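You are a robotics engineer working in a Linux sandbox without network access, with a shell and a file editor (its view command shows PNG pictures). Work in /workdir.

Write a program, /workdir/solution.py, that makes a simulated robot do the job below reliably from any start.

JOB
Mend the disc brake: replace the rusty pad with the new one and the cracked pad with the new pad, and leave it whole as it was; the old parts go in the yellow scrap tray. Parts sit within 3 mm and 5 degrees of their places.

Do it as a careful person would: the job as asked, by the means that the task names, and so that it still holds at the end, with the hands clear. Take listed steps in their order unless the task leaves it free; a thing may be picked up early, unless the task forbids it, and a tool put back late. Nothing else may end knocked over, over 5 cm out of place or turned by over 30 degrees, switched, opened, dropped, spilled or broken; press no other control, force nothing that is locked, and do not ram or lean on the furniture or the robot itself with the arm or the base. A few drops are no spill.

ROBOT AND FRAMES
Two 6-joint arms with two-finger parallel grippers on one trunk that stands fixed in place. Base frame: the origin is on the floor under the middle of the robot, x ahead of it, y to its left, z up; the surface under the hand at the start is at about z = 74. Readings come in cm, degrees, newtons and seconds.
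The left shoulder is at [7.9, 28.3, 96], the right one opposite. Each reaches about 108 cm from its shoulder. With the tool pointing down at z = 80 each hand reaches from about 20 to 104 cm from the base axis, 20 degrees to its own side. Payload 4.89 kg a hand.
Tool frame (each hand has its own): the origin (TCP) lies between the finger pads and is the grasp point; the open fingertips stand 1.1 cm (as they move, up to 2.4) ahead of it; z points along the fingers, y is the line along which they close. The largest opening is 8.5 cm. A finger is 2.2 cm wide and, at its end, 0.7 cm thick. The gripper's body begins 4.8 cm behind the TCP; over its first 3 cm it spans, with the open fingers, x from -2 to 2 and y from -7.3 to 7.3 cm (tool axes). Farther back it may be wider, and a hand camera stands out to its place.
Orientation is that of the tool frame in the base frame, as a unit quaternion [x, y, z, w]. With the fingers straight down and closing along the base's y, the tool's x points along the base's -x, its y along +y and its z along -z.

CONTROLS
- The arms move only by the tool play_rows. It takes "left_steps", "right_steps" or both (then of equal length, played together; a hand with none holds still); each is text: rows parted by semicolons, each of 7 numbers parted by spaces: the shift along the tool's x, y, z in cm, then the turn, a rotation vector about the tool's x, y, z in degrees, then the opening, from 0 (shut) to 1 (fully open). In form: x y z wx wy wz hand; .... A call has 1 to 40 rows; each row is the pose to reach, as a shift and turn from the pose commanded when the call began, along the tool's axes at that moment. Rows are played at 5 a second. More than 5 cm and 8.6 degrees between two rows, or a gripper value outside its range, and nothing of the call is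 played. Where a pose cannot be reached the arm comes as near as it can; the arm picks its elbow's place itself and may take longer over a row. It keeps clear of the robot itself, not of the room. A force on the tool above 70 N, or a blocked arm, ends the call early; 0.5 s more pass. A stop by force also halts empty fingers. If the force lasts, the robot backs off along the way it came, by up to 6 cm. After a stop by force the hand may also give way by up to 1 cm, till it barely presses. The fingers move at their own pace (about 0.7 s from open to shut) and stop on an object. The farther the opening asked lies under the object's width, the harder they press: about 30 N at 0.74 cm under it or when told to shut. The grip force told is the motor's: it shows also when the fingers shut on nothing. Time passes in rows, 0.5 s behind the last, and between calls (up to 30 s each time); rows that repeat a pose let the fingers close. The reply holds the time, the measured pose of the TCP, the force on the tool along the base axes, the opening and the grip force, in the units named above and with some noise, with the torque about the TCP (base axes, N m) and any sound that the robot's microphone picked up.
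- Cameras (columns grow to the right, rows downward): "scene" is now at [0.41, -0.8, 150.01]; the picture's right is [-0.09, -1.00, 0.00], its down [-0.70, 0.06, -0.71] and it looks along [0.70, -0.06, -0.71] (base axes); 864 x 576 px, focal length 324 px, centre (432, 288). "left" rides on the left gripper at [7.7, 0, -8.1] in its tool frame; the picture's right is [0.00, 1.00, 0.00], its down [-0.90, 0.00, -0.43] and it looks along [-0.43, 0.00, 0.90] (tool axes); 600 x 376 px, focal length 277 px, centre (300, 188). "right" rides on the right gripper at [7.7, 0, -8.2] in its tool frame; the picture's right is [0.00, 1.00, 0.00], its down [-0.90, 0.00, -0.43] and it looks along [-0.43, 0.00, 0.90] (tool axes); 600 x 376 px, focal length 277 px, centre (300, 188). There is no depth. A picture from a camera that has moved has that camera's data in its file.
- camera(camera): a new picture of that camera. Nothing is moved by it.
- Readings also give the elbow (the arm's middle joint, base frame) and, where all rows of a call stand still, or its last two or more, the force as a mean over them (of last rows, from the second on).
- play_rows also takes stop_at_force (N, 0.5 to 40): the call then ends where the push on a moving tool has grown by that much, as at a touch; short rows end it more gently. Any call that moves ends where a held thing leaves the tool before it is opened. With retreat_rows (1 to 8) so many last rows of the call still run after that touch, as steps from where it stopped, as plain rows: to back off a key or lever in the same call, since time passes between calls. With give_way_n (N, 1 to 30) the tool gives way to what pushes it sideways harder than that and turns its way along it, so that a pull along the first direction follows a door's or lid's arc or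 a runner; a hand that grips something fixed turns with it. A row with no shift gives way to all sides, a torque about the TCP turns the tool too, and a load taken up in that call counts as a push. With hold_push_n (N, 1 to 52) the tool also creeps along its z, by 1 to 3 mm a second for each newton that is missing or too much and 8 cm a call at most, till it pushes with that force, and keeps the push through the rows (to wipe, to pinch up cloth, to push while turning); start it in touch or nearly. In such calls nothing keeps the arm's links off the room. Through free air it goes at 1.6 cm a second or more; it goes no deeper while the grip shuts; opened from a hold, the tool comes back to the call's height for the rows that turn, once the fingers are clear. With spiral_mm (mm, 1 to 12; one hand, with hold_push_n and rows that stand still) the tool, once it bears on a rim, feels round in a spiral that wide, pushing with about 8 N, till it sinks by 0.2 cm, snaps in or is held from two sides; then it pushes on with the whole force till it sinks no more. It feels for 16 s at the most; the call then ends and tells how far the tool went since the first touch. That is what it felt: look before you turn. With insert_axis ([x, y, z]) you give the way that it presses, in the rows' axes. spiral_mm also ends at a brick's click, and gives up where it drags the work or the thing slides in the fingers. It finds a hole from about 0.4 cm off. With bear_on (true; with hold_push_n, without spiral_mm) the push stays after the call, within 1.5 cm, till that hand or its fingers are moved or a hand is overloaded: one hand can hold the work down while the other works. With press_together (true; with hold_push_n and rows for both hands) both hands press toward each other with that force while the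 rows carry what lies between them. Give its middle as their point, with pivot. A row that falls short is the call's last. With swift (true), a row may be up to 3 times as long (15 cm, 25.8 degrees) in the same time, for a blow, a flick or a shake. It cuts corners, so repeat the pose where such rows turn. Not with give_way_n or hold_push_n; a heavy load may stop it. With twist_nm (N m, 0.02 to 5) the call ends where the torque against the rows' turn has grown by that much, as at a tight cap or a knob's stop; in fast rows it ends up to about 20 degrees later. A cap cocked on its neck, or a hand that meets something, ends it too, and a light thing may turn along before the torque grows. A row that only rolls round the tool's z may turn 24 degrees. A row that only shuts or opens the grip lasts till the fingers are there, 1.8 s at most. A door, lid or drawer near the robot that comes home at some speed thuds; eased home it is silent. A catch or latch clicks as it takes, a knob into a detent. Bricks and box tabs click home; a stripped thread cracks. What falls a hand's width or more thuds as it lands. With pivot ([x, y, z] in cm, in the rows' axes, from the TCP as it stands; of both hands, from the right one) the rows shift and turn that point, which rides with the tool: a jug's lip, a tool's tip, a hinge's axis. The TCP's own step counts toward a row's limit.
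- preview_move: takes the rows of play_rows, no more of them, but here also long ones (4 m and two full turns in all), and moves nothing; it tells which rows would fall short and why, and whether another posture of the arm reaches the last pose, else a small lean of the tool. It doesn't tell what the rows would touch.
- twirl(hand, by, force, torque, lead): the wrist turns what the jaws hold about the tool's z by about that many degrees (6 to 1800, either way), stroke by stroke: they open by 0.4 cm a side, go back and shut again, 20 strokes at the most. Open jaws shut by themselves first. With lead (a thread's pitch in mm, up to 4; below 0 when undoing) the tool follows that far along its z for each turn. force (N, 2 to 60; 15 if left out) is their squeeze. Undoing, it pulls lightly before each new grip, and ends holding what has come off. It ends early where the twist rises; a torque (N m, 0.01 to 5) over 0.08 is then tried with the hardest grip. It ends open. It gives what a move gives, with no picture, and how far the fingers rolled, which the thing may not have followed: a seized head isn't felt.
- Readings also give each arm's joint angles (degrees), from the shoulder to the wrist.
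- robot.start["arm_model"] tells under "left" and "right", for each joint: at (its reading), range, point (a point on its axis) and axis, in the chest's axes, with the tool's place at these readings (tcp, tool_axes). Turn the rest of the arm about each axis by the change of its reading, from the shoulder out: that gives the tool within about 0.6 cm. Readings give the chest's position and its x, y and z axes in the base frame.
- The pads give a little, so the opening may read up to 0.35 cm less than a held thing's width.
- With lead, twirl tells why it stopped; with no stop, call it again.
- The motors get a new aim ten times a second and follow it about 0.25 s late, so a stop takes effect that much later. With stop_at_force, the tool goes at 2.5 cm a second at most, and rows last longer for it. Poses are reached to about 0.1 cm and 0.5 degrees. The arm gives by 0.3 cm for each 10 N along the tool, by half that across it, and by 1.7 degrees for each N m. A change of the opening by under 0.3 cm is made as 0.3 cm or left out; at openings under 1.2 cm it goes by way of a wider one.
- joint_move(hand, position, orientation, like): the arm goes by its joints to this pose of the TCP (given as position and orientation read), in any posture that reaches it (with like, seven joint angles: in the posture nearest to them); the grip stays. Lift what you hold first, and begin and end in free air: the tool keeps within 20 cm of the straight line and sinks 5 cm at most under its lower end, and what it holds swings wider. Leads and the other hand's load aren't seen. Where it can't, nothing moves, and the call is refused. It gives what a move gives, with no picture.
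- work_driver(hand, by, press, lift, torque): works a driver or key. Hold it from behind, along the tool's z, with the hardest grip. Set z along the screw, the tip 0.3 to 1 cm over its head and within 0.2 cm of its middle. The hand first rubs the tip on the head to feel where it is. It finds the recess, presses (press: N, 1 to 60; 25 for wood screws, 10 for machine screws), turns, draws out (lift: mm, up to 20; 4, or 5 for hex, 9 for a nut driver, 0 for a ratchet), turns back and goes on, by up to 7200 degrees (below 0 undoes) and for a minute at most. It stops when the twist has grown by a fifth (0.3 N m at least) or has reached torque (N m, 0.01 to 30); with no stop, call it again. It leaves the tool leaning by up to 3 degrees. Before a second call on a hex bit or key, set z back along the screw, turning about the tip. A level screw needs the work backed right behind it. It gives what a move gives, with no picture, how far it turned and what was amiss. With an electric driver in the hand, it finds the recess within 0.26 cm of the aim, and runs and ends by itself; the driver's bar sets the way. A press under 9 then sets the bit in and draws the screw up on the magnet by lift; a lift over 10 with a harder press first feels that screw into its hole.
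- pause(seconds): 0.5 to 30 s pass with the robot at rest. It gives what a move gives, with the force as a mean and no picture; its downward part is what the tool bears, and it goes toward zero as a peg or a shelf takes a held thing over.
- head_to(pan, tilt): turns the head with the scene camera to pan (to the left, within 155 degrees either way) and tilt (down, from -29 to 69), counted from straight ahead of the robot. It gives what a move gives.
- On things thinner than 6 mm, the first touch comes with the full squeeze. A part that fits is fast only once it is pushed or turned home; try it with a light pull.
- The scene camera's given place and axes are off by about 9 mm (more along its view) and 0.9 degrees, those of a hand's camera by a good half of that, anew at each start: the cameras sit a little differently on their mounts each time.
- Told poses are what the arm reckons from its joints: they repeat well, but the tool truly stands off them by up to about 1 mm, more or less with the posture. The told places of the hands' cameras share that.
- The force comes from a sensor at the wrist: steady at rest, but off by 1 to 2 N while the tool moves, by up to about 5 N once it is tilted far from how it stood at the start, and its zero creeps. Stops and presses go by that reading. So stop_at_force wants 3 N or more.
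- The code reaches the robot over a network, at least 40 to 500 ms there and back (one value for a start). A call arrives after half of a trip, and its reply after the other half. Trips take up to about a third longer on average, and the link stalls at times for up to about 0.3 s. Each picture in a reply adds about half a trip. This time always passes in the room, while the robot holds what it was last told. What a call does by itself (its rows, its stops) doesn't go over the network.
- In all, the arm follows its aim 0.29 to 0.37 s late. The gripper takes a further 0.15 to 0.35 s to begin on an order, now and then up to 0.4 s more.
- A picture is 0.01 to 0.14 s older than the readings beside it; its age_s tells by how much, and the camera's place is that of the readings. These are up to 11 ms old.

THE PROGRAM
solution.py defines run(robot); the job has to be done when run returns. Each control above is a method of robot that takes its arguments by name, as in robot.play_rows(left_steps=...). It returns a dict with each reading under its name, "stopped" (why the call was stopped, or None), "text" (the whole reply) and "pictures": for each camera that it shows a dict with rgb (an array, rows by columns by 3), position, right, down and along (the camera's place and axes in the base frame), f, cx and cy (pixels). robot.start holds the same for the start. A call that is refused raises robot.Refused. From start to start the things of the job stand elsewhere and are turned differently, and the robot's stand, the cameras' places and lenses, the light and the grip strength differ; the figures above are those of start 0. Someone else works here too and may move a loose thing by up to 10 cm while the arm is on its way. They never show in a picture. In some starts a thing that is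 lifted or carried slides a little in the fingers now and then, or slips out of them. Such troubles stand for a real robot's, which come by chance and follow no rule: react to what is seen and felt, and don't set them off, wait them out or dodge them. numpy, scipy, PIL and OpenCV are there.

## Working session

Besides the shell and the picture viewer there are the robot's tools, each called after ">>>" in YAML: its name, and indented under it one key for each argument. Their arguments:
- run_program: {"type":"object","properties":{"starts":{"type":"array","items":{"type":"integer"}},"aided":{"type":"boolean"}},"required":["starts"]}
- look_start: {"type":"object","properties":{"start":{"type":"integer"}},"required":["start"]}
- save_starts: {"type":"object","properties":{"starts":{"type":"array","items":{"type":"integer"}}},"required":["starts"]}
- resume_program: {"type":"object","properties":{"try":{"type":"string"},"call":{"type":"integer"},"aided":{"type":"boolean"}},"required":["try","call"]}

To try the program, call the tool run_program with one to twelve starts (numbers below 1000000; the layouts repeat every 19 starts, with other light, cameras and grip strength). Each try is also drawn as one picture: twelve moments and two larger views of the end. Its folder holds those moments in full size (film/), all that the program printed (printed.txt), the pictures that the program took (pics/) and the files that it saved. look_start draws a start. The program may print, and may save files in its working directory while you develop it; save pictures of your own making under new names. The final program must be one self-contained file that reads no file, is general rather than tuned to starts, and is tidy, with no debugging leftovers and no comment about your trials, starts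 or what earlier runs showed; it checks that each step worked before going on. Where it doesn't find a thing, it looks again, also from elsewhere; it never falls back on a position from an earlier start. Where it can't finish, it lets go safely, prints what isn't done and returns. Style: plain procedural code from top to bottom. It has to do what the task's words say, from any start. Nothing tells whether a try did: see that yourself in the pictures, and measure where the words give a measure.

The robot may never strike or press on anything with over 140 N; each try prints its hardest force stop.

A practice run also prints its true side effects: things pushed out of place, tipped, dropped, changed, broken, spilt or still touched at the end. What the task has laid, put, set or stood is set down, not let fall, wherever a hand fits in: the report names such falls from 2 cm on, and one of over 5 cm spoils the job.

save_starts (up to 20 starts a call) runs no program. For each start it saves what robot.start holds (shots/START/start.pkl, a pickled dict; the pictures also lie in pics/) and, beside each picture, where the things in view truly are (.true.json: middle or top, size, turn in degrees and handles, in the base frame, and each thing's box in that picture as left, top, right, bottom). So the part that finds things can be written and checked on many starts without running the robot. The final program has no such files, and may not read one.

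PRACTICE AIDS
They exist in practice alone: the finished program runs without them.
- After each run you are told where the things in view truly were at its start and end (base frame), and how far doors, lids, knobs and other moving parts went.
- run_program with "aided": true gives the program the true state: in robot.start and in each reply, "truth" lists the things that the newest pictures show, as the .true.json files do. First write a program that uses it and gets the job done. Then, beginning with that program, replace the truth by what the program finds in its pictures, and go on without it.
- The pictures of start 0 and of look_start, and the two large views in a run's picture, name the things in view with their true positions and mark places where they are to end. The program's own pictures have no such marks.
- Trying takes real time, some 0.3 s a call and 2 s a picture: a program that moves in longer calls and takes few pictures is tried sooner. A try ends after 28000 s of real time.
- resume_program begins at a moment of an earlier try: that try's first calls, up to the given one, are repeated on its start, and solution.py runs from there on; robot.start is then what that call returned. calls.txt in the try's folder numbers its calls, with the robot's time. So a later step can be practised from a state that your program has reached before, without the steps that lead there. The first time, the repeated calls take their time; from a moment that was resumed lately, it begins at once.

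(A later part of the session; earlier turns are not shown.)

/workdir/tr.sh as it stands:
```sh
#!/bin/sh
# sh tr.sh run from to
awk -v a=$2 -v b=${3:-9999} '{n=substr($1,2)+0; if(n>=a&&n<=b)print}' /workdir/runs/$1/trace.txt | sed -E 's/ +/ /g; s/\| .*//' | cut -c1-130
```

```bash
cd /workdir && cat src/a_geo.py src/b_models.py src/c_see.py
```

```text
"""Replace both pads of the disc brake and put the old ones in the scrap tray.

Lengths are in cm, angles in degrees, forces in N. A place is a 4x4 matrix in
the base frame. The caliper's own axes are u (along the disc), v (along the
pins, away from their heads) and z (up from the table).
"""
import contextlib
import itertools

import cv2
import numpy as np
from scipy.optimize import least_squares
from scipy.spatial.transform import Rotation

TABLE = 74.0
HANDS = ("left", "right")
UP = np.array([0.0, 0.0, 1.0])


class Trouble(Exception):
    """A step could not be done."""


class Dropped(Trouble):
    """The part that a hand held is gone."""


state = {}


# ---------------------------------------------------------------- geometry

def shift(x=0.0, y=0.0, z=0.0):
    place = np.eye(4)
    place[:3, 3] = x, y, z
    return place


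def turn(axis, degrees):
    place = np.eye(4)
    place[:3, :3] = Rotation.from_euler(axis, degrees, degrees=True).as_matrix()
    return place


def on_table(x, y, yaw):
    return shift(x, y, TABLE) @ turn("z", yaw)


def flat(place):
    """The x, y and yaw of a place."""
    return np.array([*place[:2, 3], np.degrees(np.arctan2(place[1, 0], place[0, 0]))])


def apply(place, points):
    return np.asarray(points, float) @ place[:3, :3].T + place[:3, 3]


def inverse(place):
    return np.linalg.inv(place)


def unit(vectors):
    return vectors / np.linalg.norm(vectors, axis=-1, keepdims=True)


def wrap(degrees):
    return (degrees + 180) % 360 - 180


def rotation_vector(matrix):
    return Rotation.from_matrix(matrix[:3, :3]).as_rotvec(degrees=True)


def pointing(heading, pitch=0.0, lean=0.0):
    """Fingers down; tipped toward the heading by pitch, then toward x by lean."""
    return turn("y", -lean) @ turn("z", heading) @ turn("y", 180 - pitch)


# ---------------------------------------------------------------- the things

def box(x, y, z, colour=None):
    """A box by its spans; a single number is a half width. Without colour it only hides."""
    spans = np.array([(-s, s) if np.isscalar(s) else sorted(s) for s in (x, y, z)], float)
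    return spans[:, 0], spans[:, 1], colour


def placed(model, place):
    """The boxes of a model after a shift and whole quarter turns."""
    return [box(*apply(place, [low, high]).T, colour) for low, high, colour in model]


SIDES = (-1, 1)
CALIPER = [
    box(11.24, 5.6, (0.05, 0.8), "blue"),
    *[box(4.53, (s * 2.12, s * 3.39), (7.0, 9.2), "red") for s in SIDES],
    *[box((s * 3.16, s * 4.53), 2.12, (7.0, 9.2), "red") for s in SIDES],
    *[box(4.4, (s * 2.2, s * 4.6), (0.8, 7.0)) for s in SIDES],
    *[box((s * 3.3, s * 4.4), 2.2, (0.8, 7.0)) for s in SIDES],
    *[box(1.8, (s * 4.6, s * 5.6), (2.3, 6.0)) for s in SIDES],
    *[box((s * 1.4, s * 2.6), (-5.2, -3.4), (7.8, 9.0)) for s in SIDES],
    box(10.0, 0.6, (0.8, 3.0)), box(8.3, 0.6, (3.0, 5.2)), box(6.3, 0.6, (5.2, 6.8)),
    box(0.9, 2.1, (9.3, 11.5)),
]
PAD = [
    box(3.1, 0.25, (0, 6.5), "blue"), box(0.9, 0.25, (6.5, 8.7), "blue"),
    box(2.9, (-1.15, -0.25), (0.1, 5.0), "dark"),
]
IN_RACK = {s: shift(0, s * 3.35, 0.58) @ turn("z", 90 - s * 90) for s in SIDES}
RACK = [box(4.5, 6.0, (0, 2.2), "plain"), *placed(PAD, IN_RACK[-1]), *placed(PAD, IN_RACK[1])]
BLOCK = [box(4.2, 3.1, (0, 1.6), "plain"),
         *[box(x, 3.1, (1.99, 2.0), "bright") for x in ((-4.2, -2.33), (-1.67, 1.67), (2.33, 4.2))]]
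TRAY = [
    box(8.8, 6.8, (0, 0.4), "yellow"),
    *[box((s * 8.7, s * (8.9 + w)), 6.9 + w, z, "yellow") for s in SIDES for w, z in ((0, (0, 2.7)), (0.6, (2.7, 3)))],
    *[box(8.9 + w, (s * 6.7, s * (6.9 + w)), z, "yellow") for s in SIDES for w, z in ((0, (0, 2.7)), (0.6, (2.7, 3)))],
]
SPRING = [
    box(0.7, 1.5, (3.05, 3.2), "steel"),
    *[box((s * 0.6, s * 2.75), 1.5, (0, 0.15), "steel") for s in SIDES],
    *[box((s * 2.65, s * 2.8), 1.5, (0, 0.8), "steel") for s in SIDES],
]
PIN = [box(0.45, (-1.8, 0), 0.4, "steel"), box(0.2, (0, 6.7), 0.15, "steel")]
PARTS = {
    "pin": {"model": PIN, "width": 1.2, "opening": 2.4},
    "spring": {"model": SPRING, "width": 1.4, "opening": 2.8},
    "pad": {"model": PAD, "width": 1.8, "opening": 3.2},
}
PAD_SEAT = {s: shift(0, s * 1.83, 2.8) @ turn("z", 90 - s * 90) for s in SIDES}
PIN_SEAT = {s: shift(s * 2.0, -3.4, 8.4) for s in SIDES}
SPRING_SEAT = shift(z=7.78)


# ---------------------------------------------------------------- seeing

def make_view(name, picture, opening):
    """A picture with its camera's told place and one map for each colour."""
    rgb = cv2.GaussianBlur(picture["rgb"].astype(np.float32), (0, 0), 0.6)
    r, g, b = np.moveaxis(rgb + 8, 2, 0)
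    ramp = lambda value, low, high: np.clip((value - low) / (high - low), 0, 1)
    maps = {
        "red": ramp(1 - np.maximum(g, b) / r, 0.35, 0.65),
        "blue": ramp((b - r) / (b + r), 0.0, 0.25),
        "yellow": ramp(1 - b / np.minimum(r, g), 0.45, 0.65) * ramp(g / r, 0.55, 0.68),
        "steel": ramp(np.log(r / b), 0.5, 0.25) * ramp(np.log(r / b), -0.7, -0.4) * ramp(r + g + b, 60, 110),
        "dark": ramp(np.maximum(r, b), 150, 80),
        "bright": 3 * np.log(g),
    }
    left, _, right = np.linalg.svd(np.array([picture[k] for k in ("right", "down", "along")]).T)
    told = shift(*picture["position"])
    told[:3, :3] = left @ right
    rows, columns = np.indices(r.shape)
    clear = np.ones(r.shape, np.float32)
    if name in HANDS:
        clear[(rows > 212 + 2 * opening) & (abs(columns - picture["cx"]) > 12 * opening - 22)] = 0
    return {"name": name, "rgb": rgb, "maps": maps, "clear": clear, "told": told,
            "f": picture["f"], "centre": np.array([picture["cx"], picture["cy"]])}


def camera_place(view, mount=None):
    """Where the camera really is: the told place, corrected by the error of its mount."""
    mount = state["mount"][view["name"]] if mount is None else mount
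    error = shift(*mount[:3])
    error[:3, :3] = Rotation.from_rotvec(mount[3:], degrees=True).as_matrix()
    return view["told"] @ error


def project(view, points, mount=None):
    local = apply(inverse(camera_place(view, mount)), points)
    return view["centre"] + view["f"] * local[..., :2] / np.maximum(local[..., 2:], 0.1)


def sample(image, pixels):
    at = (pixels.reshape(-1, pixels.shape[-2], 2) - 0.5).astype(np.float32)
    return cv2.remap(image, at, None, cv2.INTER_LINEAR).reshape(pixels.shape[:-1] + image.shape[2:])


def crossings(model, eye, points):
    """For each sight line and box: where the line enters it (1 is at the point), else infinity."""
    lows, highs = (np.array([part[k] for part in model]) for k in (0, 1))
    lines = (points - eye)[:, None] + 1e-9
    a, b = (lows - eye) / lines, (highs - eye) / lines
    enter, leave = np.minimum(a, b).max(2), np.maximum(a, b).min(2)
    return np.where((enter < leave) & (leave > 0), enter, np.inf)


def outline(model, eye, spacing):
    """Points on the visible colour borders of a model, their outward directions and colours."""
    points, outward, owners = [], [], []
    for index, (low, high, colour) in enumerate(model):
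        ends, facing = (low, high), (eye < low, eye > high)
        for along, i, j in itertools.product(range(3), (0, 1), (0, 1)) if colour not in (None, "plain") else ():
            a, b = (along + 1) % 3, (along + 2) % 3
            count = int((high[along] - low[along]) / spacing + 0.3)
            if count and facing[i][a] != facing[j][b]:
                edge = np.empty((count, 3))
                edge[:, along] = np.linspace(low[along], high[along], count + 2)[1:-1]
                edge[:, a], edge[:, b] = ends[i][a], ends[j][b]
                side = unit(np.cross(edge - eye, np.eye(3)[along]))
                points.append(edge)
                outward.append(side * np.sign(side[0] @ (edge[0] - (low + high) / 2)))
                owners += [index] * count
    points, outward = np.vstack(points), np.vstack(outward)
    palette = np.array([str(part[2]) for part in model])
    colours = palette[owners]
    inside, outside = (crossings(model, eye, points + s * outward) for s in (-0.1, 0.1))
    inside[np.arange(len(points)), owners] = outside[np.arange(len(points)), owners] = np.inf
    behind = palette[outside.argmin(1)]
    stands_out = np.isinf(outside.min(1)) | (behind != colours) & (behind != "None")
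    keep = (np.minimum(inside, outside).min(1) > 0.985) & stands_out
    return points[keep], outward[keep], colours[keep]


def contrast(view, inner, outer, colours):
    """How much more of its colour each inner pixel shows than its outer partner."""
    result = np.zeros(inner.shape[:-1], np.float32)
    for colour in set(colours):
        mine = colours == colour
        here, there = (sample(view["maps"][colour], pixels[..., mine, :]) for pixels in (inner, outer))
        result[..., mine] = np.clip(here - there, -1, 1)
    return result * sample(view["clear"], inner) * sample(view["clear"], outer)


def search(view, model, guess, reach, sweep, step):
    """The x, y and yaw within reach and sweep of the guess at which the model fits best."""
    radius = max(np.abs([part[k][:2] for part in model for k in (0, 1)]).max(), 4.0)
    best = np.array(guess, float)
    eye = camera_place(view)[:3, 3]
    pixel = np.linalg.norm(eye - [*best[:2], TABLE]) / view["f"]
    while True:
        turn_step = np.degrees(step / radius) * 1.3
        offsets = step * np.arange(-round(reach / step), round(reach / step) + 1)
        grid = np.array([(x, y, 0) for x in offsets for y in offsets])[:, None]
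        found = []
        for yaw in best[2] + turn_step * np.arange(-round(sweep / turn_step), round(sweep / turn_step) + 1):
            place = on_table(*best[:2], yaw)
            points, outward, colours = outline(model, apply(inverse(place), eye), radius / 10)
            width = max(0.8 * step, 1.2 * pixel)
            inner, outer = (project(view, apply(place, points + s * outward) + grid) for s in (-width, width))
            scores = contrast(view, inner, outer, colours).mean(1)
            found.append((scores.max(), *(best[:2] + grid[scores.argmax(), 0, :2]), yaw))
        score, *best = max(found)
        best = np.array(best)
        if step < 1.5 * pixel:
            return best, score
        reach, sweep, step = 1.3 * step, 1.3 * turn_step, step / 2.5


def borders(view, model, place, span):
    """Model points, the pixels where the picture shows their borders, and the borders' normals."""
    points, outward, colours = outline(model, apply(inverse(place), camera_place(view)[:3, 3]), 0.3)
    pixels = project(view, apply(place, points))
    normals = unit(project(view, apply(place, points + 0.05 * outward)) - pixels)
    steps = np.arange(-span - 1, span + 1.01, 0.25)
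    lines = pixels + steps[:, None, None] * normals
    profile = sum(sample(view["rgb"], lines + s * normals[:, ::-1] * [1, -1]) for s in (-1.2, 0, 1.2))
    slope = np.linalg.norm(profile[8:] - profile[:-8], axis=2)
    match = contrast(view, lines[4:-4] - 2 * normals, lines[4:-4] + 2 * normals, colours)
    peak = (slope[1:-1] >= slope[2:]) & (slope[1:-1] >= slope[:-2]) & (slope[1:-1] > 20)
    merit = peak * match[1:-1] * np.sqrt(slope[1:-1])
    i, k = merit.argmax(0) + 1, np.arange(len(points))
    before, top, after = slope[i - 1, k], slope[i, k], slope[i + 1, k]
    offset = steps[i + 4] + 0.125 * (before - after) / np.minimum(before - 2 * top + after, -1e-6)
    seen = peak[i - 1, k] & (match[i, k] > 0.25)
    return points[seen], (pixels + offset[:, None] * normals)[seen], normals[seen], sample(view["clear"], pixels[None]).sum()


def misfit(view, place, found, mount=None):
    points, pixels, normals = found[:3]
    return ((project(view, apply(place, points), mount) - pixels) * normals).sum(1)


def refine(views, model, guess):
    """The place that fits the borders best, and the share of the outline that bears it out."""
    pose = np.array(guess, float)
    for span in (3, 2, 1.5):
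        found = [borders(view, model, on_table(*pose), span) for view in views]
        start = pose
        errors = lambda p: np.concatenate(
            [misfit(view, on_table(*p), f) for view, f in zip(views, found)] + [(p - start) * [1, 1, 0.1]])
        pose = least_squares(errors, pose, loss="cauchy", f_scale=span / 4).x
    share = (abs(errors(pose)[:-3]) < 0.8).sum() / max(sum(f[3] for f in found), 30)
    return on_table(*pose), share


def calibrate(views, place):
    """Fit a hand camera's mount error and the caliper's place to several views of it."""
    name = views[0]["name"]
    places = [on_table(*search(view, CALIPER, flat(place), 2.0, 5, 0.5)[0]) for view in views]
    values = np.r_[flat(place), state["mount"][name]]
    for span in (5, 4, 2.5, 1.5, 1.5):
        found = [borders(view, CALIPER, seen_at, span) for view, seen_at in zip(views, places)]
        errors = lambda p: np.concatenate(
            [misfit(view, on_table(*p[:3]), f, p[3:]) for view, f in zip(views, found)] + [p[3:]])
        values = least_squares(errors, values, loss="cauchy", f_scale=span / 3).x
        state["mount"][name] = values[3:]
        places = [on_table(*values[:3])] * len(views)
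    return places[0]
```

```bash
cd /workdir && cat src/d_arm.py src/e_find.py
```

```text
# ---------------------------------------------------------------- reach and room

def joints_for(hand, place):
    """The six joint angles that put the tool at a place, or None."""
    arm = state["arms"][hand]
    bearing = np.degrees(np.arctan2(*(place[:3, 3] - arm["point"][0])[1::-1]))
    angles = arm["at"].copy()
    angles[0] = arm["axis"][0, 2] * bearing - 12
    angles[5] = angles[0] - arm["axis"][0, 2] * split(place)[1]
    for _ in range(30):
        chain, axes, points = np.eye(4), [], []
        for axis, point, change in zip(arm["axis"], arm["point"], np.radians(angles - arm["at"])):
            axes.append(chain[:3, :3] @ axis)
            points.append(apply(chain, point))
            joint = np.eye(4)
            joint[:3, :3] = cv2.Rodrigues(axis * change)[0]
            joint[:3, 3] = point - joint[:3, :3] @ point
            chain = chain @ joint
        now, axes = chain @ arm["tool"], np.array(axes)
        error = np.r_[place[:3, 3] - now[:3, 3], 20 * np.radians(rotation_vector(place @ inverse(now)))]
        if np.linalg.norm(error) < 0.05:
            angles[5] = wrap(angles[5])
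            return angles
        jacobian = np.r_[np.cross(axes, now[:3, 3] - points).T, 20 * axes.T]
        change = np.degrees(np.linalg.solve(jacobian.T @ jacobian + 0.5 * np.eye(6), jacobian.T @ error))
        angles += change * min(1, 20 / abs(change).max())
    return None


def ease(hand, places):
    """Degrees by which the arm stays off its limits and its stretched postures at these places."""
    least, limits = 90, state["arms"][hand]["range"]
    for place in places:
        angles = joints_for(hand, place)
        if angles is None:
            return -1
        least = min(least, angles[2], 80 - abs(angles[4] - 90) + 10,
                    2 * (angles - limits[:, 0])[[0, 1, 3, 5]].min(), 2 * (limits[:, 1] - angles).min())
    return least


def hand_shape(opening):
    """Points over the fingers, body and camera of a hand, in its tool frame."""
    half = opening / 2
    parts = [box(2.0, half + 3.4, (-7.8, -3.2)), box(4.0, 4.5, (-20, -7.8)), box((4, 10.2), 2.4, (-11.5, -7.2))]
    for s in SIDES:
        parts += [box(1.1, (s * half, s * (half + 0.75)), (0.8, 2.4)),
                  box(1.1, (s * half, s * (half + 1.4)), (-1.6, 0.8)),
                  box(1.6, (s * half, s * (half + 2.6)), (-3.2, -1.6))]
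    return filled(parts)


def filled(model):
    spans = [[np.linspace(a, b, int((b - a) / 1.4) + 2) for a, b in zip(low, high)] for low, high, _ in model]
    return np.vstack([list(itertools.product(*s)) for s in spans])


def clearance(points, skip=()):
    """The least distance from these points to the known things on the table."""
    least = 99.0
    for name, place in state["places"].items():
        if name not in skip:
            lows, highs = (np.array([part[k] for part in state["models"][name]]) for k in (0, 1))
            local = apply(inverse(place), points)[:, None]
            gaps = np.maximum(lows - local, local - highs)
            least = min(least, (np.linalg.norm(np.maximum(gaps, 0), axis=2) + np.minimum(gaps.max(2), 0)).min())
    return least


def room(places, opening, skip=()):
    """How far a hand at these places keeps from the table and the things on it."""
    points = np.vstack([apply(place, hand_shape(opening)) for place in places])
    return min(clearance(points, skip), points[:, 2].min() - TABLE + 0.5)


def choose(options, what):
    """The first of (choice, hand, places, room) that is comfortable, else the least awkward."""
    best = (0, None)
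    for choice, hand, places, gap in options:
        merit = min(gap / 0.6, 1) if gap > 0.6 * best[0] else 0
        merit = merit and min(merit, (ease(hand, places) - 6) / 22)
        if merit >= 1:
            return choice
        best = max(best, (merit, choice), key=lambda entry: entry[0])
    if best[1] is None:
        raise Trouble(f"no arm has the reach and the room to {what}")
    return best[1]


def load_shape(hand):
    """Points over the part that a hand holds, in its tool frame."""
    held = state["held"][hand]
    return apply(held["at"], filled(PARTS[held["kind"]]["model"])) if held else np.zeros((0, 3))


def raised(hand, place):
    """The place, lifted until the hand and its load would pass over everything."""
    points = np.vstack([hand_shape(8.5 * state["grip"][hand]), load_shape(hand)])
    return shift(z=max(0, TABLE + 13 - apply(place, points)[:, 2].min())) @ place


# ---------------------------------------------------------------- moving

def reading(hand, name):
    return np.array(state["reply"][f"{hand}_{name}"])


def tool(hand):
    place = shift(*reading(hand, "position"))
    place[:3, :3] = Rotation.from_quat(reading(hand, "orientation")).as_matrix()
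    return place


def load_on(hand, axes):
    """Force and torque on the tool, along the axes of a place."""
    force = state["reply"].get(f"{hand}_mean force", reading(hand, "force"))
    return np.array([force, reading(hand, "torque")]) @ axes[:3, :3]


def split(place):
    """A tool's orientation as its tilt from straight down and its heading."""
    axis = np.cross(-UP, place[:3, 2])
    tilt = axis * np.arccos(np.clip(-place[2, 2], -1, 1)) / max(np.linalg.norm(axis), 1e-9)
    upright = Rotation.from_rotvec(-tilt).apply(-place[:3, 0])
    return tilt, np.degrees(np.arctan2(upright[1], upright[0]))


def play(hand, rows, **options):
    """Play rows of shift and turn; False if a touch ended them early."""
    text = ";".join(" ".join(f"{value:.4f}" for value in (*row, state["grip"][hand])) for row in rows)
    state["reply"] = state["robot"].play_rows(**{f"{hand}_steps": text}, **options)
    stopped = state["reply"]["stopped"]
    if state["held"][hand] and (reading(hand, "opening") < 0.25 or "left the tool" in (stopped or "")):
        state["held"][hand] = None
        raise Dropped("a part slipped out of the fingers")
    if stopped and "stop_at_force" not in options:
        raise Trouble(stopped)
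    return not stopped


def move(hand, goal, step=4.0, guard=None, rest=2):
    """Go straight to the goal; with a guard, stop at a touch of that force and return False."""
    start = tool(hand)
    (tilt_from, heading), (tilt_to, final) = split(start), split(goal)
    swing = wrap(final - heading)
    angles = joints_for(hand, goal) if abs(swing) > 20 else None
    if angles is not None:
        now = reading(hand, "joint angles")
        by_joints = state["arms"][hand]["axis"][0, 2] * (angles[0] - angles[5] - now[0] + now[6])
        swing += 360 * round((by_joints - swing) / 360)
    angle = abs(swing) + np.degrees(np.linalg.norm(tilt_to - tilt_from))
    distance = np.linalg.norm(goal[:3, 3] - start[:3, 3])
    needed = max(distance / step, angle / min(8, 12 * step))
    legs = int(needed / 22) + 1
    count = int(np.ceil(1.5 * needed / legs + 0.01))
    last = start
    for leg in range(legs):
        rows, back = [], inverse(last)
        for t in np.arange(1, count + 1) / count:
            t = (leg + t * t * (3 - 2 * t)) / legs
            last = shift(*start[:3, 3] + t * (goal - start)[:3, 3])
            last[:3, :3] = Rotation.from_rotvec(tilt_from + t * (tilt_to - tilt_from)).as_matrix()
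            last = last @ pointing(heading + t * swing)
            rows.append([*(back @ last)[:3, 3], *rotation_vector(back @ last)])
        if not play(hand, rows + rows[-1:] * rest, **({"stop_at_force": guard} if guard else {})):
            return False
    return True


def settle(hand, goal, step=4.0, within=0.15):
    """Go through free air to the goal and take out what is left of the error."""
    for _ in range(3):
        move(hand, goal, step, rest=3)
        error = inverse(goal) @ tool(hand)
        off = max(np.linalg.norm(error[:3, 3]), np.linalg.norm(rotation_vector(error)) / 5)
        if off < within:
            break
    if off > 0.5 + within:
        raise Trouble(f"the {hand} arm fell short of a pose")


def travel(hand, goal, within=0.3):
    """Go up, over the things on the table and down to the goal."""
    start = tool(hand)
    between = inverse(start) @ goal
    if np.linalg.norm((goal - start)[:2, 3]) > 1.5 or np.linalg.norm(rotation_vector(between)) > 6:
        for place, high in ((start, raised(hand, start)), (goal, raised(hand, goal))):
            if high[2, 3] > place[2, 3] + 0.3:
                move(hand, high, rest=0)
    settle(hand, goal, within=within)


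def nudge(hand, axes, offset, **options):
    """Move the tool by an offset along the axes of a place."""
    return move(hand, shift(*axes[:3, :3] @ offset) @ tool(hand), **options)


def set_fingers(hand, opening):
    if state["grip"][hand] != opening / 8.5:
        state["grip"][hand] = opening / 8.5
        play(hand, [np.zeros(6)] * 6)


def park(hand):
    place = shift(50, 46 if hand == "left" else -46, TABLE + 33) @ pointing(0)
    if np.linalg.norm((tool(hand) - place)[:3, 3]) > 2:
        travel(hand, place, within=1)


# ---------------------------------------------------------------- finding

SEARCH_STEP = {"caliper": 1.0, "tray": 1.0, "rack": 0.5, "block": 0.4, "spring": 0.3}
SEARCH_SWEEP = {"caliper": 60, "tray": 90, "rack": 20, "block": 10, "spring": 90}


def look(name):
    picture = state["robot"].camera(camera=name)["pictures"][name]
    view = make_view(name, picture, reading(name, "opening") if name in HANDS else 0)
    if state["held"].get(name):
        pixels = project(view, apply(tool(name), load_shape(name)))
        cv2.fillConvexPoly(view["clear"], cv2.convexHull(pixels.astype(np.int32)), 0)
    return view


def scan(name, near, reach, view=None):
    """Find a thing with the head camera; turn the head and look wider where it doesn't show."""
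    for attempt, pan in enumerate((None, 0, 14, -14)):
        if attempt:
            bearing = np.degrees(np.arctan2(near[1], near[0]))
            state["reply"] = state["robot"].head_to(pan=bearing + pan, tilt=42)
        if attempt or view is None:
            view = look("scene")
        pose, score = search(view, state["models"][name], (*near, 0), reach + 5 * attempt,
                             SEARCH_SWEEP[name], 1.3 * SEARCH_STEP[name])
        if score > 0.3:
            state["places"][name] = on_table(*pose)
            return
    raise Trouble(f"the {name} is not to be seen")


def best_fit(view, name, near):
    """The place near another at which a hand camera's view shows a thing, or None."""
    model = state["models"][name]
    guesses = [search(view, model, flat(near), *window)[0] for window in ((0.8, 2, 0.25), (11, 25, SEARCH_STEP[name]))]
    place, share = max((refine([view], model, guess) for guess in guesses), key=lambda fit: fit[1])
    return place if share > 0.3 else None


def agree(place, other_place, distance, degrees):
    return place is not None and (abs(flat(inverse(other_place) @ place)) < (distance, distance, degrees)).all()


def sight(view, name):
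    """Update a thing's place from a view; False if the view doesn't show it."""
    place = best_fit(view, name, state["places"][name])
    if place is not None:
        state["places"][name] = place
    return place is not None


def viewpoint(hand, name, distance, swing=0, pitch=0, side=0):
    """A pose from which the hand's camera sees a thing clear of the fingers."""
    top = max(high[2] for _, high, colour in state["models"][name] if colour)
    target = apply(state["places"][name], (0, 0, 0.8 * top))
    bearing = np.degrees(np.arctan2(*(target - state["arms"][hand]["point"][0])[1::-1]))

    def options():
        for lean, extra in itertools.product((0, 10, 20, 30, 40, 50), range(0, 20, 2)):
            back = shift(0.24 * (distance + extra) - 7.7, side, 8.1 - 0.97 * (distance + extra))
            pose = shift(*target) @ turn("z", bearing) @ pointing(swing, pitch, lean) @ back
            if raised(hand, pose)[2, 3] == pose[2, 3]:
                yield pose, hand, [pose], 1
    return choose(options(), f"look at the {name}")


def locate(hand, name):
    """Find a thing afresh with a hand's camera, from several sides if need be."""
    for attempt, swing in enumerate((0, 45, -45, 0)):
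        if attempt == 2:
            park(hand)
            scan(name, state["places"][name][:2, 3], 15)
        travel(hand, viewpoint(hand, name, 24 + 2 * attempt, swing), within=1)
        if sight(look(hand), name):
            return
    raise Trouble(f"the {name} is not to be seen")


def hover(hand, name, pose):
    """Bring the hand to a pose in a thing's own axes; give the thing's place as seen from there."""
    for _ in range(4):
        before = state["places"][name]
        travel(hand, before @ pose)
        if not sight(look(hand), name):
            locate(hand, name)
        elif agree(state["places"][name], before, 1.2, 5):
            return state["places"][name]
    raise Trouble(f"the {name} can't be made out from close by")


def calibrate_hand(hand):
    """Look at the caliper from several sides, to learn how the hand's camera sits on its mount."""
    for _ in range(3):
        locate(hand, "caliper")
        views = []
        for stand in ((26, 0, 0, 0), (15, 0, -5, 0), (21, 75, 0, 9), (16, 75, 20, -4), (21, -75, 0, -9), (16, -75, 20, 4)):
            try:
                travel(hand, viewpoint(hand, "caliper", *stand), within=1)
                views.append(look(hand))
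            except Trouble:
                continue
        if len(views) > 2:
            place = calibrate(views, state["places"]["caliper"])
            fits = [fit for fit in (best_fit(view, "caliper", place) for view in views) if fit is not None]
            if len(fits) >= max(3, len(views) - 1) and all(agree(fit, place, 0.6, 3) for fit in fits):
                state["places"]["caliper"] = place
                return
        state["mount"][hand] = np.zeros(6)
    raise Trouble(f"the {hand} camera's views of the caliper don't agree")


def survey():
    """Find the brake and, around it, the rack, the pin block and the tray."""
    for hand in HANDS:
        park(hand)
    view = look("scene")
    scan("caliper", (80, 0), 36, view)
    for name, offset, reach in (("rack", (0, 18), 18), ("block", (-6, -14), 16), ("tray", (0, -28), 26)):
        scan(name, state["places"]["caliper"][:2, 3] + offset, reach, view)
    for hand, others in (("left", ["rack"]), ("right", ["tray", "block"])):
        calibrate_hand(hand)
        for name in others:
            locate(hand, name)
        park(hand)
```

```bash
cd /workdir && cat src/f_skills.py src/g_run.py
```

```text
# ---------------------------------------------------------------- handling

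GIVE = 0.014


def other(hand):
    return HANDS[hand == "left"]


def pin_grip(lean):
    return shift(y=-1.4) @ pointing(90, 30, lean) @ shift(z=-1.75)


def tab_grip(heading, pitch):
    """The fingers on the two edges of a pad's tab, their tips just clear of its shoulders."""
    ahead = (0.95 - 1.1 * np.sin(np.radians(pitch))) / np.cos(np.radians(pitch))
    return shift(z=7.7) @ pointing(heading, pitch) @ shift(z=ahead - 2.35)


def hump_grip(heading, pitch):
    return shift(z=2.72) @ pointing(heading, pitch) @ shift(z=-1.35)


def grasp(hand, thing, seat, grip, kind, lookout=(0, 0, 7), lead=(0, 0, 3)):
    """Take a part from its seat in a thing, by way of a lookout and a lead; give the unloaded force reading."""
    pose, part = seat @ grip, PARTS[kind]
    for _ in range(3):
        set_fingers(hand, part["opening"])
        place = hover(hand, thing, shift(*lookout) @ pose)
        settle(hand, place @ shift(*lead) @ pose)
        if move(hand, place @ pose, step=0.5, guard=6, rest=4):
            zero = load_on(hand, np.eye(4))
            set_fingers(hand, 0)
            if abs(reading(hand, "opening") - part["width"]) < 0.25:
                state["held"][hand] = {"kind": kind, "at": inverse(grip)}
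                return zero
            set_fingers(hand, part["opening"])
        move(hand, place @ shift(*lead) @ pose, step=1)
    raise Trouble(f"the {kind} can't be gripped")


def felt(hand, axes, zero):
    """Force and torque on the tool beyond an earlier reading, along the axes of a place."""
    return load_on(hand, axes) - zero @ axes[:3, :3]


def lift_out(hand, zero, height):
    """Give way to what pushes the gripped part sideways, then draw it straight up."""
    nudge(hand, np.eye(4), GIVE * felt(hand, np.eye(4), zero)[0] * (1, 1, 0), step=0.3)
    if not nudge(hand, np.eye(4), height * UP, step=0.5, guard=14):
        raise Trouble(f"the {state['held'][hand]['kind']} is stuck")


def release(hand, back=4.0):
    """Open the fingers and draw them off along their length."""
    opening = PARTS[state["held"][hand]["kind"]]["opening"]
    state["held"][hand] = None
    set_fingers(hand, opening)
    nudge(hand, tool(hand), (0, 0, -back), step=1, rest=0)


def lower(hand, goal, spare=1.2):
    """Lower the held part until it bears; give how far above the goal that was."""
    settle(hand, shift(z=spare) @ goal)
    move(hand, shift(z=-0.8) @ goal, step=0.15, guard=3, rest=0)
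    return tool(hand)[2, 3] - goal[2, 3]


def enter(hand, seat, offset, axis, step):
    """Feel the held part into an opening whose rim it would meet at this offset from its seat."""
    offset, grip = np.array(offset, float), inverse(state["held"][hand]["at"])
    for _ in range(16):
        settle(hand, seat @ shift(*offset + 0.5 * UP) @ grip, within=0.25)
        zero = load_on(hand, np.eye(4))
        move(hand, seat @ shift(*offset - 0.35 * UP) @ grip, step=0.15, rest=5)
        force, torque = felt(hand, seat, zero)
        if force[2] < 2.5:
            return offset, zero
        torque = 100 * torque + np.cross(grip[:3, 3], force)
        contact = np.array([-torque[1], torque[0]]) / force[2]
        offset[axis] -= step * np.sign(contact[axis])
    raise Trouble(f"the {state['held'][hand]['kind']} doesn't go in")


def steady():
    """Press the caliper onto the table with the left hand, so that the pins can be worked."""
    if state["steadied"]:
        return
    poses = (shift(-3.6, 0.8, 9.25) @ pointing(-90, pitch, lean) @ shift(-1.1, 0, -2.4)
             for lean in (15, 25, 35) for pitch in (20, 32))
    pose = choose(((pose, "left", [state["places"]["caliper"] @ pose], 1) for pose in poses), "steady the caliper")
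    park("right")
    set_fingers("left", 0)
    for _ in range(3):
        goal = hover("left", "caliper", shift(z=8) @ pose) @ pose
        settle("left", shift(z=3) @ goal)
        if not move("left", shift(z=-0.8) @ goal, step=0.4, guard=5, rest=0) and tool("left")[2, 3] < goal[2, 3] + 0.8:
            state["steadied"] = True
            play("left", [np.zeros(6)] * 10, hold_push_n=42, bear_on=True, insert_axis=list(-goal[2, :3]))
            return
    raise Trouble("the caliper can't be steadied")


def let_caliper_go():
    if state["steadied"]:
        state["steadied"] = False
        nudge("left", np.eye(4), 4 * UP, step=0.5, rest=0)
    park("left")


# ---------------------------------------------------------------- the pins

PIN_LOOKOUT = (0, -5, 14)


def pin_lean(side):
    """How far the right hand leans so as to reach along a pin's whole stroke."""
    seat = state["places"]["caliper"] @ PIN_SEAT[side]
    strokes = {lean: [seat @ shift(*at) @ pin_grip(lean) for at in ((0, 0, 0), (0, -9, 0), PIN_LOOKOUT)] for lean in (20, 28, 36)}
    return choose(((lean, "right", stroke, room(stroke, 2.4, ["caliper"])) for lean, stroke in strokes.items()), "work the pin")


def groove(side):
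    """A seat for a pin in the block and the grip for it, with the head on the side that has room."""
    seats = [turn("z", yaw) @ shift(side * np.cos(np.radians(yaw)) * 2.0, -3.4, 1.9) for yaw in (0, 180)]
    choices = [(seat, pin_grip(lean * seat[0, 0])) for seat in seats for lean in (20, 10, 30)]
    poses = [state["places"]["block"] @ seat @ grip for seat, grip in choices]
    return choose(((choice, "right", [pose, shift(z=9) @ pose], room([pose], 2.4, ["block"]) + 0.3)
                   for choice, pose in zip(choices, poses)), "lay the pin down")


def follow(axes, advance, zero, **options):
    """Move the pin along its hole by a short step, giving way to the side forces."""
    force = felt("right", axes, zero)[0]
    return nudge("right", axes, (GIVE * force[0], advance, GIVE * force[2]), step=0.25, rest=3, **options)


def pull_pin(side):
    steady()
    lean = pin_lean(side)
    zero = grasp("right", "caliper", PIN_SEAT[side], pin_grip(lean), "pin", PIN_LOOKOUT, (0, -3, 0))
    seat = state["places"]["caliper"] @ PIN_SEAT[side]
    for _ in range(30):
        offset = (inverse(seat) @ tool("right") @ state["held"]["right"]["at"])[:3, 3]
        if offset[1] < -8.2:
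            return
        if offset[1] > -4.5:
            state["hole"][side] = offset * (1, 0, 1)
        follow(seat, -0.15 if offset[1] > -0.1 else -0.5 if offset[1] > -5 else -1.2, zero)
    raise Trouble("the pin doesn't come out")


def lay_pin(side):
    seat, grip = state["grooves"][side] = groove(side)
    if seat[0, 0] < 0:
        let_caliper_go()
    goal = hover("right", "block", shift(z=9) @ seat @ grip) @ seat @ grip
    above = lower("right", goal)
    if abs(above) > 0.6:
        raise Trouble("the pin misses its groove")
    release("right")


def take_pin(side):
    seat, grip = state["grooves"][side]
    if seat[0, 0] < 0:
        let_caliper_go()
    else:
        steady()
    lift_out("right", grasp("right", "block", seat, grip, "pin", (0, 0, 9)), 1.5)


def push_pin(side):
    """Feed the held pin through the caliper, both pads and over the spring."""
    steady()
    grip = pin_grip(pin_lean(side))
    seat = hover("right", "caliper", shift(*PIN_LOOKOUT) @ PIN_SEAT[side] @ grip) @ PIN_SEAT[side] @ shift(*state["hole"][side])
    move("right", seat @ shift(0, -8.5, 3) @ grip, rest=0)
    to_go = lambda: -(inverse(seat) @ tool("right") @ inverse(grip))[1, 3]
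    for x, z in [(0, 0), (0, 0.25), (0, -0.25), (0.25, 0), (-0.25, 0), (0, 0.5), (0, -0.5)]:
        settle("right", seat @ shift(x, -7.5, z) @ grip)
        zero = load_on("right", np.eye(4))
        for _ in range(40):
            follow(seat, min(0.4, to_go()), zero)
            push = -felt("right", seat, zero)[0, 1]
            if to_go() < 0.15 or push > (8 if to_go() > 4.6 else 0.5 * reading("right", "finger_force")):
                break
        if to_go() < 3.8:
            return
        move("right", seat @ shift(x, -7.5, z) @ grip, step=0.4)
    raise Trouble("the pin doesn't find its hole")


def press_pin(side):
    """Push the pin home with the shut fingertips, and check how deep it sits."""
    seat = state["places"]["caliper"] @ PIN_SEAT[side] @ shift(*state["hole"][side])
    pose = shift(y=-1.8) @ pointing(90, 30, pin_lean(side)) @ shift(1.1, 0, -2.4)
    out = lambda: -(inverse(seat) @ tool("right") @ inverse(pose))[1, 3]
    state["held"]["right"] = None
    set_fingers("right", PARTS["pin"]["opening"])
    move("right", seat @ shift(y=-out() - 3.6) @ pose, step=1)
    set_fingers("right", 0)
    if reading("right", "opening") > 0.4:
        set_fingers("right", PARTS["pin"]["opening"])
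        nudge("right", seat, (0, -2, 0), step=1)
        set_fingers("right", 0)
    zero = load_on("right", np.eye(4))
    move("right", seat @ pose, step=0.4, guard=4)
    for _ in range(20):
        push = -felt("right", seat, zero)[0, 1]
        if push > (22 if out() < 0.15 else 40) or out() < -0.6:
            break
        nudge("right", seat, (0, 0.35, 0), step=0.2, rest=3)
    left_out = out()
    nudge("right", seat, (0, -4, 0), step=1, rest=0)
    if abs(left_out) > 0.6 or left_out > 0.25:
        raise Trouble("the pin doesn't go home")


# ---------------------------------------------------------------- the spring

def spring_ways(hand):
    for pitch, heading in itertools.product((0, 8, 15), (-90, 90) if hand == "left" else (90, -90)):
        yield hump_grip(heading, pitch)


def plan_spring():
    """The hand, the grip and a free spot on the table for the spring."""
    def options():
        seat = state["places"]["caliper"] @ SPRING_SEAT
        for hand in HANDS:
            for grip in spring_ways(hand):
                if ease(hand, [seat @ grip]) > 6:
                    for x, y in itertools.product((-13, -16), (0, 6, -6)):
                        spot = state["places"]["rack"] @ shift(x, y)
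                        gap = min(clearance(apply(spot, filled(SPRING))), room([spot @ grip], 2.8) + 2) - 2
                        yield (hand, grip, spot), hand, [seat @ grip, shift(z=7) @ seat @ grip, spot @ grip], gap
    return choose(options(), "take the spring out")


def remove_spring():
    hand, grip, spot = plan_spring()
    park(other(hand))
    lift_out(hand, grasp(hand, "caliper", SPRING_SEAT, grip, "spring"), 4.5)
    travel(hand, shift(z=3) @ spot @ grip)
    if abs(lower(hand, spot @ grip)) > 0.6:
        raise Trouble("the spring's spot on the table isn't free")
    state["places"]["spring"] = spot
    release(hand)
    return hand, grip


def refit_spring(hand, grip):
    park(other(hand))
    lift_out(hand, grasp(hand, "spring", np.eye(4), grip, "spring"), 1)
    del state["places"]["spring"]
    seat = hover(hand, "caliper", shift(z=8) @ SPRING_SEAT @ grip) @ SPRING_SEAT
    offset, _ = enter(hand, seat, (0, 0, 3.7), 1, 0.1)
    for side, yaw in ((1, 0), (-1, 0), (1, 1.5), (1, -1.5), (-1, 1.5), (-1, -1.5)):
        between = seat @ shift(*offset[:2], 2.3) @ turn("z", yaw)
        for y in (0, -0.22 * side, 0.22 * side):
            move(hand, between @ shift(y=y) @ grip, step=0.3)
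        move(hand, between @ shift(0, 0.1 * side, -2.7) @ grip, step=0.2, guard=5, rest=0)
        if (inverse(seat) @ tool(hand) @ inverse(grip))[2, 3] < 0.3:
            release(hand, 5)
            return
    raise Trouble("the spring doesn't go down to its seat")


# ---------------------------------------------------------------- the pads

def laid_in_tray(quarter, spot, heading, tilt):
    """A pad that leans on its lower edge in the tray, falling toward the heading of its grip."""
    edge = shift(y=-0.25) if heading > 0 else shift(y=-1.15) @ turn("z", 180)
    return turn("z", 90 * quarter) @ shift(spot * (3.3 if quarter % 2 else 3.9), -4.4, 0.4) @ turn("x", -tilt) @ edge


def plan_scrap(side):
    """The hand, the grip, the way to lay an old pad in the tray and its tilt on the way down."""
    def options(spots):
        seat, tray = state["places"]["caliper"] @ PAD_SEAT[side], state["places"]["tray"]
        grips = [(hand, heading, tab_grip(heading, pitch))
                 for hand in HANDS[::-1] for pitch in (25, 15, 35, 45) for heading in (90, -90)]
        taken = [[shift(z=z) @ seat @ grip for z in (0, 10)] for _, _, grip in grips]
        usable = [(*entry, poses) for entry, poses in zip(grips, taken) if ease(entry[0], poses) > 6]
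        for tilt, (hand, heading, grip, poses), (quarter, spot) in itertools.product((30, 55, 68), usable, spots):
            way = (quarter, spot, heading)
            laid = [tray @ shift(z=z) @ laid_in_tray(*way, t) @ grip for z, t in ((13, tilt), (0, tilt), (0, 72))]
            yield (hand, grip, way, tilt), hand, laid + poses, min(room(laid, 3.2) + 0.2, room(poses, 3.2, ["caliper"]))
    anywhere = list(itertools.product((0, 2, 1, 3), SIDES))
    if state["scrapped"]:
        quarter, spot, _ = state["scrapped"][0]
        with contextlib.suppress(Trouble):
            return choose(options([(quarter, -spot), ((quarter + 2) % 4, spot)]), "lay the pads side by side")
    return choose(options(anywhere), "take the old pad to the tray")


def scrap_pad(side):
    hand, grip, way, tilt = plan_scrap(side)
    park(other(hand))
    lift_out(hand, grasp(hand, "caliper", PAD_SEAT[side], grip, "pad"), 7.5)
    tray = hover(hand, "tray", shift(z=13) @ laid_in_tray(*way, tilt) @ grip)
    above = lower(hand, tray @ laid_in_tray(*way, tilt) @ grip, spare=2)
    for tilt in np.linspace(tilt, 72, 4)[1:]:
        if not move(hand, tray @ shift(z=max(above, 0)) @ laid_in_tray(*way, tilt) @ grip, step=0.5, guard=8, rest=0):
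            break
    release(hand)
    state["scrapped"].append(way)


def plan_new_pad(side):
    """The hand, the grip and the slot of the rack for the pad of one side."""
    def options():
        seat = state["places"]["caliper"] @ PAD_SEAT[side]
        for slot in sorted(state["stock"], key=lambda slot: slot != side):
            for hand, pitch, heading in itertools.product(HANDS, (15, 25, 35, 45), (-90 * side, 90 * side)):
                grip = tab_grip(heading, pitch)
                taken, fitted = state["places"]["rack"] @ IN_RACK[slot] @ grip, seat @ grip
                poses = [taken, fitted, shift(z=12) @ taken, shift(z=11) @ fitted]
                yield (hand, grip, slot), hand, poses, min(room([taken], 3.2, ["rack"]), room([fitted], 3.2, ["caliper"]))
    return choose(options(), "bring the new pad to the caliper")


def fit_pad(side):
    hand, grip, slot = plan_new_pad(side)
    park(other(hand))
    lift_out(hand, grasp(hand, "rack", IN_RACK[slot], grip, "pad"), 3)
    state["stock"].remove(slot)
    state["models"]["rack"] = RACK[:1] + [part for s in state["stock"] for part in placed(PAD, IN_RACK[s])]
    seat = hover(hand, "caliper", shift(z=10.5) @ PAD_SEAT[side] @ grip) @ PAD_SEAT[side]
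    offset, zero = enter(hand, seat, (0, -0.3, 6.45), 0, 0.07)
    x = offset[0]
    for y, z in ((-0.3, 5.6), (0.15, 5.6), (0.15, 4.5), (0.05, 3.5), (0.04, 2), (0.04, -0.3)):
        if not move(hand, seat @ shift(x, y, z) @ grip, step=0.2, guard=6, rest=3):
            break
        x += GIVE * felt(hand, seat, zero)[0, 0]
    if (inverse(seat) @ tool(hand) @ inverse(grip))[2, 3] > 0.3:
        raise Trouble("the new pad doesn't go down to its seat")
    release(hand)


# ---------------------------------------------------------------- the job

def begin(robot):
    state.clear()
    state.update(robot=robot, reply=robot.start, places={}, arms={}, hole={}, grooves={}, scrapped=[], stock=list(SIDES), steadied=False,
                 grip=dict.fromkeys(HANDS, 1.0), held=dict.fromkeys(HANDS),
                 mount={name: np.zeros(6) for name in (*HANDS, "scene")},
                 models={"caliper": CALIPER, "rack": RACK, "block": BLOCK, "tray": TRAY, "spring": SPRING})
    chest = shift(*robot.start["chest position"])
    chest[:3, :3] = np.transpose(robot.start["chest axes"])
    for hand in HANDS:
        model = {key: np.array(value) for key, value in robot.start["arm_model"][hand].items()}
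        real = np.linalg.norm(model["axis"], axis=1) > 0.5
        end = shift(*model["tcp"])
        end[:3, :3] = model["tool_axes"].T
        state["arms"][hand] = {"at": model["at"][real], "range": model["range"][real], "tool": chest @ end,
                               "point": apply(chest, model["point"][real]), "axis": unit(model["axis"][real] @ chest[:3, :3].T)}


def run(robot):
    begin(robot)
    survey()
    for side in SIDES:
        pull_pin(side)
        lay_pin(side)
    park("right")
    let_caliper_go()
    spring = remove_spring()
    for side in (1, -1):
        scrap_pad(side)
        fit_pad(side)
    refit_spring(*spring)
    for hand in HANDS:
        park(hand)
    for side in (1, -1):
        take_pin(side)
        push_pin(side)
        press_pin(side)
    park("right")
    let_caliper_go()
```

```bash
cd /workdir && cat dev.py lay.py t5.py lg.py; ls runs | tail -30; nproc; free -g; df -h /workdir | tail -1
```

```text
import pickle, glob, time, json, types
from PIL import Image
from tools import tile
import lay
for f in sorted(glob.glob('/workdir/src/*.py')): exec(compile(open(f).read(),f,'exec'))
np.set_printoptions(suppress=True,linewidth=200,precision=2)
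def reset():
    state['mount']={n:np.zeros(6) for n in ('left','right','scene')}
reset()
def lv(f,cam=None):
    r=pickle.load(open(f,'rb')); cam=cam or list(r['pictures'])[0]
    o=r.get('readings',r).get(cam+'_opening',8.5)
    v=make_view(cam,r['pictures'][cam],o); v['raw']=r['pictures'][cam]['rgb']; v['truth']=r.get('truth'); return v
def draw(v,model,place,s=2,span=1.5,crop=None):
    im=cv2.resize(v['raw'],None,fx=s,fy=s,interpolation=cv2.INTER_CUBIC)
    P,O,C=outline(model,apply(inverse(place),camera_place(v)[:3,3]),.3)
    pp=project(v,apply(place,P))
    for q in pp: cv2.circle(im,(int((q[0]*s-.5)*16),int((q[1]*s-.5)*16)),10,(255,0,255),-1,cv2.LINE_AA,4)
    f=borders(v,model,place,span)
    for q in f[1]: cv2.circle(im,(int((q[0]*s-.5)*16),int((q[1]*s-.5)*16)),12,(0,255,0),-1,cv2.LINE_AA,4)
    if crop:
        c=((pp.min(0)+pp.max(0))/2*s).astype(int); c=np.clip(c,crop,np.array(im.shape[1::-1])-crop); im=im[c[1]-crop:c[1]+crop,c[0]-crop:c[0]+crop]
    return im
def setup(s):
    L=lay.layout(s); begin(types.SimpleNamespace(start=L['start'])); rk=L['rack']
    state['places'].update(caliper=on_table(*L['cal']),rack=on_table(*rk,0),block=on_table(rk[0]-10.5,rk[1]-31,0),tray=on_table(*L['tray']))
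    return L
import lg
def views(d):
    L=lg.load(d); out={}; last=L[0][2]
    for i,(n,kw,r) in enumerate(L):
        if n=='camera':
            c=kw['camera']; v=make_view(c,r['pictures'][c],last.get(c+'_opening',0)); v['raw']=r['pictures'][c]['rgb']; v['truth']=r.get('truth'); v['reply']=last; out[i]=v
        elif 'left_position' in r: last=r
    return out
import re
def mounts(d):
    m=[np.array(x.split('[')[2].split(']')[0].split(),float) for x in open('/workdir/runs/%s/trace.txt'%d) if re.match(r'#\d+ +calibrate ',x)]
    state['mount']['left'],state['mount']['right']=m[0],m[-1]
from tools import *
import glob
def layout(s):
    t=[]
    for f in glob.glob('shots/%d/pics/*.true.json'%s):
        x=json.load(open(f)); t+=x.get('things',x) if isinstance(x,dict) else x
    st=pickle.load(open('shots/%d/start.pkl'%s,'rb'))
    g=lambda n:list({tuple(x.get('centre',x.get('top'))[:2]):x for x in t if x['name']==n}.values())
    rk=np.mean([x['centre'] for x in g('new pad')],0)
    c=g('red brake caliper')[0]; a=(g('pad spring')[0]['yaw']+90)
    tr=g('yellow scrap tray'); tr=(*tr[0].get('centre',tr[0].get('top'))[:2],tr[0]['yaw']+90) if tr else None
    return dict(cal=(*c['centre'][:2],a),rack=tuple(rk[:2].round(1).tolist()),tray=tr,leaf=[(*x['centre'][:2],x['yaw'],x['size']) for x in g('brake leaflet')],foot=c['foot_top_z'],start=st)
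if __name__=='__main__':
    ims=[]
    for s in range(19):
        L=layout(s); st=L.pop('start'); print(s,L,st['chest position'])
        rk=L['rack']
        ims.append(rect(st['pictures']['scene'],frame(rk[0]-10.5,rk[1]-31,-90),2,76,(-14,14),(-12,12),10,100))
    tile(ims,5,'v/a.png')
from dev import *
import sys
_choose=choose
last={}
def choose(options,what):
    seen=[]
    def tap():
        for o in options: seen.append(o); yield o
    c=_choose(tap(),what)
    o=[o for o in seen if o[0] is c][0]; last['m']='(e%d g%.1f n%d)'%(ease(o[1],o[2]),o[3],len(seen)); return c
import dev; dev.choose=choose
def hp(g):
    z=g[:3,2]; return '%+d/%d'%(round(split(g)[1]),round(np.degrees(np.arccos(-z[2]))))
for s in range(19):
    setup(s); t=time.time(); o=str(s)
    def T(f,fmt):
        try: r=f(); return ' '+fmt(r)+last['m']
        except Trouble as e: return ' FAIL:'+str(e)[34:]
    for h in HANDS:
        n=0
        for stand in ((26, 0, 0, 0), (15, 0, -5, 0), (21, 75, 0, 9), (16, 75, 20, -4), (21, -75, 0, -9), (16, -75, 20, 4)):
            try: viewpoint(h,'caliper',*stand); n+=1
            except Trouble: pass
        o+=' v%d'%n
    o+=T(lambda:pin_lean(1),lambda r:'pin%d'%r)
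    o+=T(lambda:groove(1),lambda r:'gr%d'%r[0][0,0])
    o+=T(plan_spring,lambda r:'spr '+r[0][0]+hp(r[1]))
    for side in (1,-1):
        o+=T(lambda:plan_scrap(side),lambda r:state['scrapped'].append(r[2]) or 'old '+r[0][0]+hp(r[1])+'q%d s%d t%d'%(*r[2][:2],r[3]))
    for side in (1,-1):
        o+=T(lambda:plan_new_pad(side),lambda r:'new '+r[0][0]+hp(r[1])+'s%d'%r[2]); state['stock']=[-1]
    print(o,'%.1fs'%(time.time()-t))
import pickle,sys
def load(d):
    f=open('/workdir/runs/%s/log.pkl'%d,'rb'); L=[]
    while True:
        try: L.append(pickle.load(f))
        except EOFError: return L
if __name__=='__main__':
    L=load(sys.argv[1])
    for i in range(int(sys.argv[2]),min(len(L),int(sys.argv[3])+1)):
        n,kw,r=L[i]; h='left' if 'left_steps' in kw else 'right'
        if n!='play_rows': print(i,n,kw); continue
        rows=kw[h+'_steps'].split(';')
        print(i,h[0],len(rows),' '.join('%.2f'%float(x) for x in rows[-1].split()),{k:v for k,v in kw.items() if 'steps' not in k} or '','->',r[h+'_position'],r.get(h+'_mean force',r[h+'_force']),r[h+'_opening'],r[h+'_joint angles'] if len(sys.argv)>4 else '',r['stopped'] or '',[l for l in r['text'].split('\n') if not l.startswith(('left','right','chest','head','clock','stopped'))] or '')
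009_start2
009_start5
009_start7
009_start8
009_start9
010_start0
011_start0
012_start0
013_start0
014_start0
015_start0
016_start0
017_start0
018_start0
019_start0
020_start0
021_start1
021_start4
021_start8
021_start9
022_start1
022_start11
022_start2
022_start3
022_start4
022_start5
022_start6
022_start7
022_start8
022_start9
2
               total        used        free      shared  buff/cache   available
Mem:               3           0           3           0           0           3
Swap:              0           0           0
/dev/vda        252G  2.8G   79G   4% /
```

```bash
cd /workdir && ls runs/022_start1 runs/022_start1/film; cat runs/022_start1/printed.txt | tail -5; sh tr.sh 022_start1 100 | tail -22; python lg.py 022_start1 150 200 | tail -12 | cut -c1-260
```

```text
runs/022_start1:
calls.txt
film
film.png
log.pkl
pics
printed.txt
solution.py
trace.txt

runs/022_start1/film:
00_0s.png
01_14s.png
02_44s.png
03_65s.png
04_88s.png
05_112s.png
06_134s.png
07_159s.png
08_191s.png
09_229s.png
10_272s.png
11_303s.png
#126 TROUBLE in remove_spring Dropped a part slipped out of the fingers
#126 ENDED BY a part slipped out of the fingers
#126 end t=303 real 419
#100 follow r [ 2.13 -8.73 8.47] o1.20 F[ 0.8 0.7 -0. ]
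#101 follow r [ 2.12 -9.94 8.43] o1.20 F[ 0.9 1.2 -0. ]
#102 follow r [ 2.13 -11.22 8.42] o1.20 F[ 1.1 1.1 -0.2]
#103 follow r [ 2.15 -12.39 8.43] o1.20 F[0.8 0.7 0.1]
#103 == lay_pin 1 t=244
#107 inhand pad pin [ 0.05 -0. -0.03] -6.0 90
#107 refine [70.98 -3.56 0.02] 0.71
#107 refine [70.98 -3.56 0.01] 0.73
#107 sight right block True 
#109 move r [-16.89 -14.05 1.87] o1.20 F[0.1 0.6 1.9] T [-0.05 0.14 0.01] STOP
#109 lower -0.02
#116 == remove_spring t=278
#119 refine [84.1 12.02 20.55] 0.84
#119 refine [84.1 12.02 20.55] 0.84
#119 sight left caliper True 
#121 move l [ 0. -0.02 11.89] o2.80 F[ 0.5 -0.2 0.4] T [0.02 0.09 0. ] 
#122 grasp l [-0. -0.02 7.82] o1.40 F[ 0.5 -0.2 0.5] grip 43
#124 move l [ 0. -0.01 12.27] o1.40 F[ 0.6 -0.2 -0.4] T [0.01 0.06 0. ] 
#126 TROUBLE in remove_spring Dropped a part slipped out of the fingers
#126 ENDED BY a part slipped out of the fingers
#126 end t=303 real 419
```

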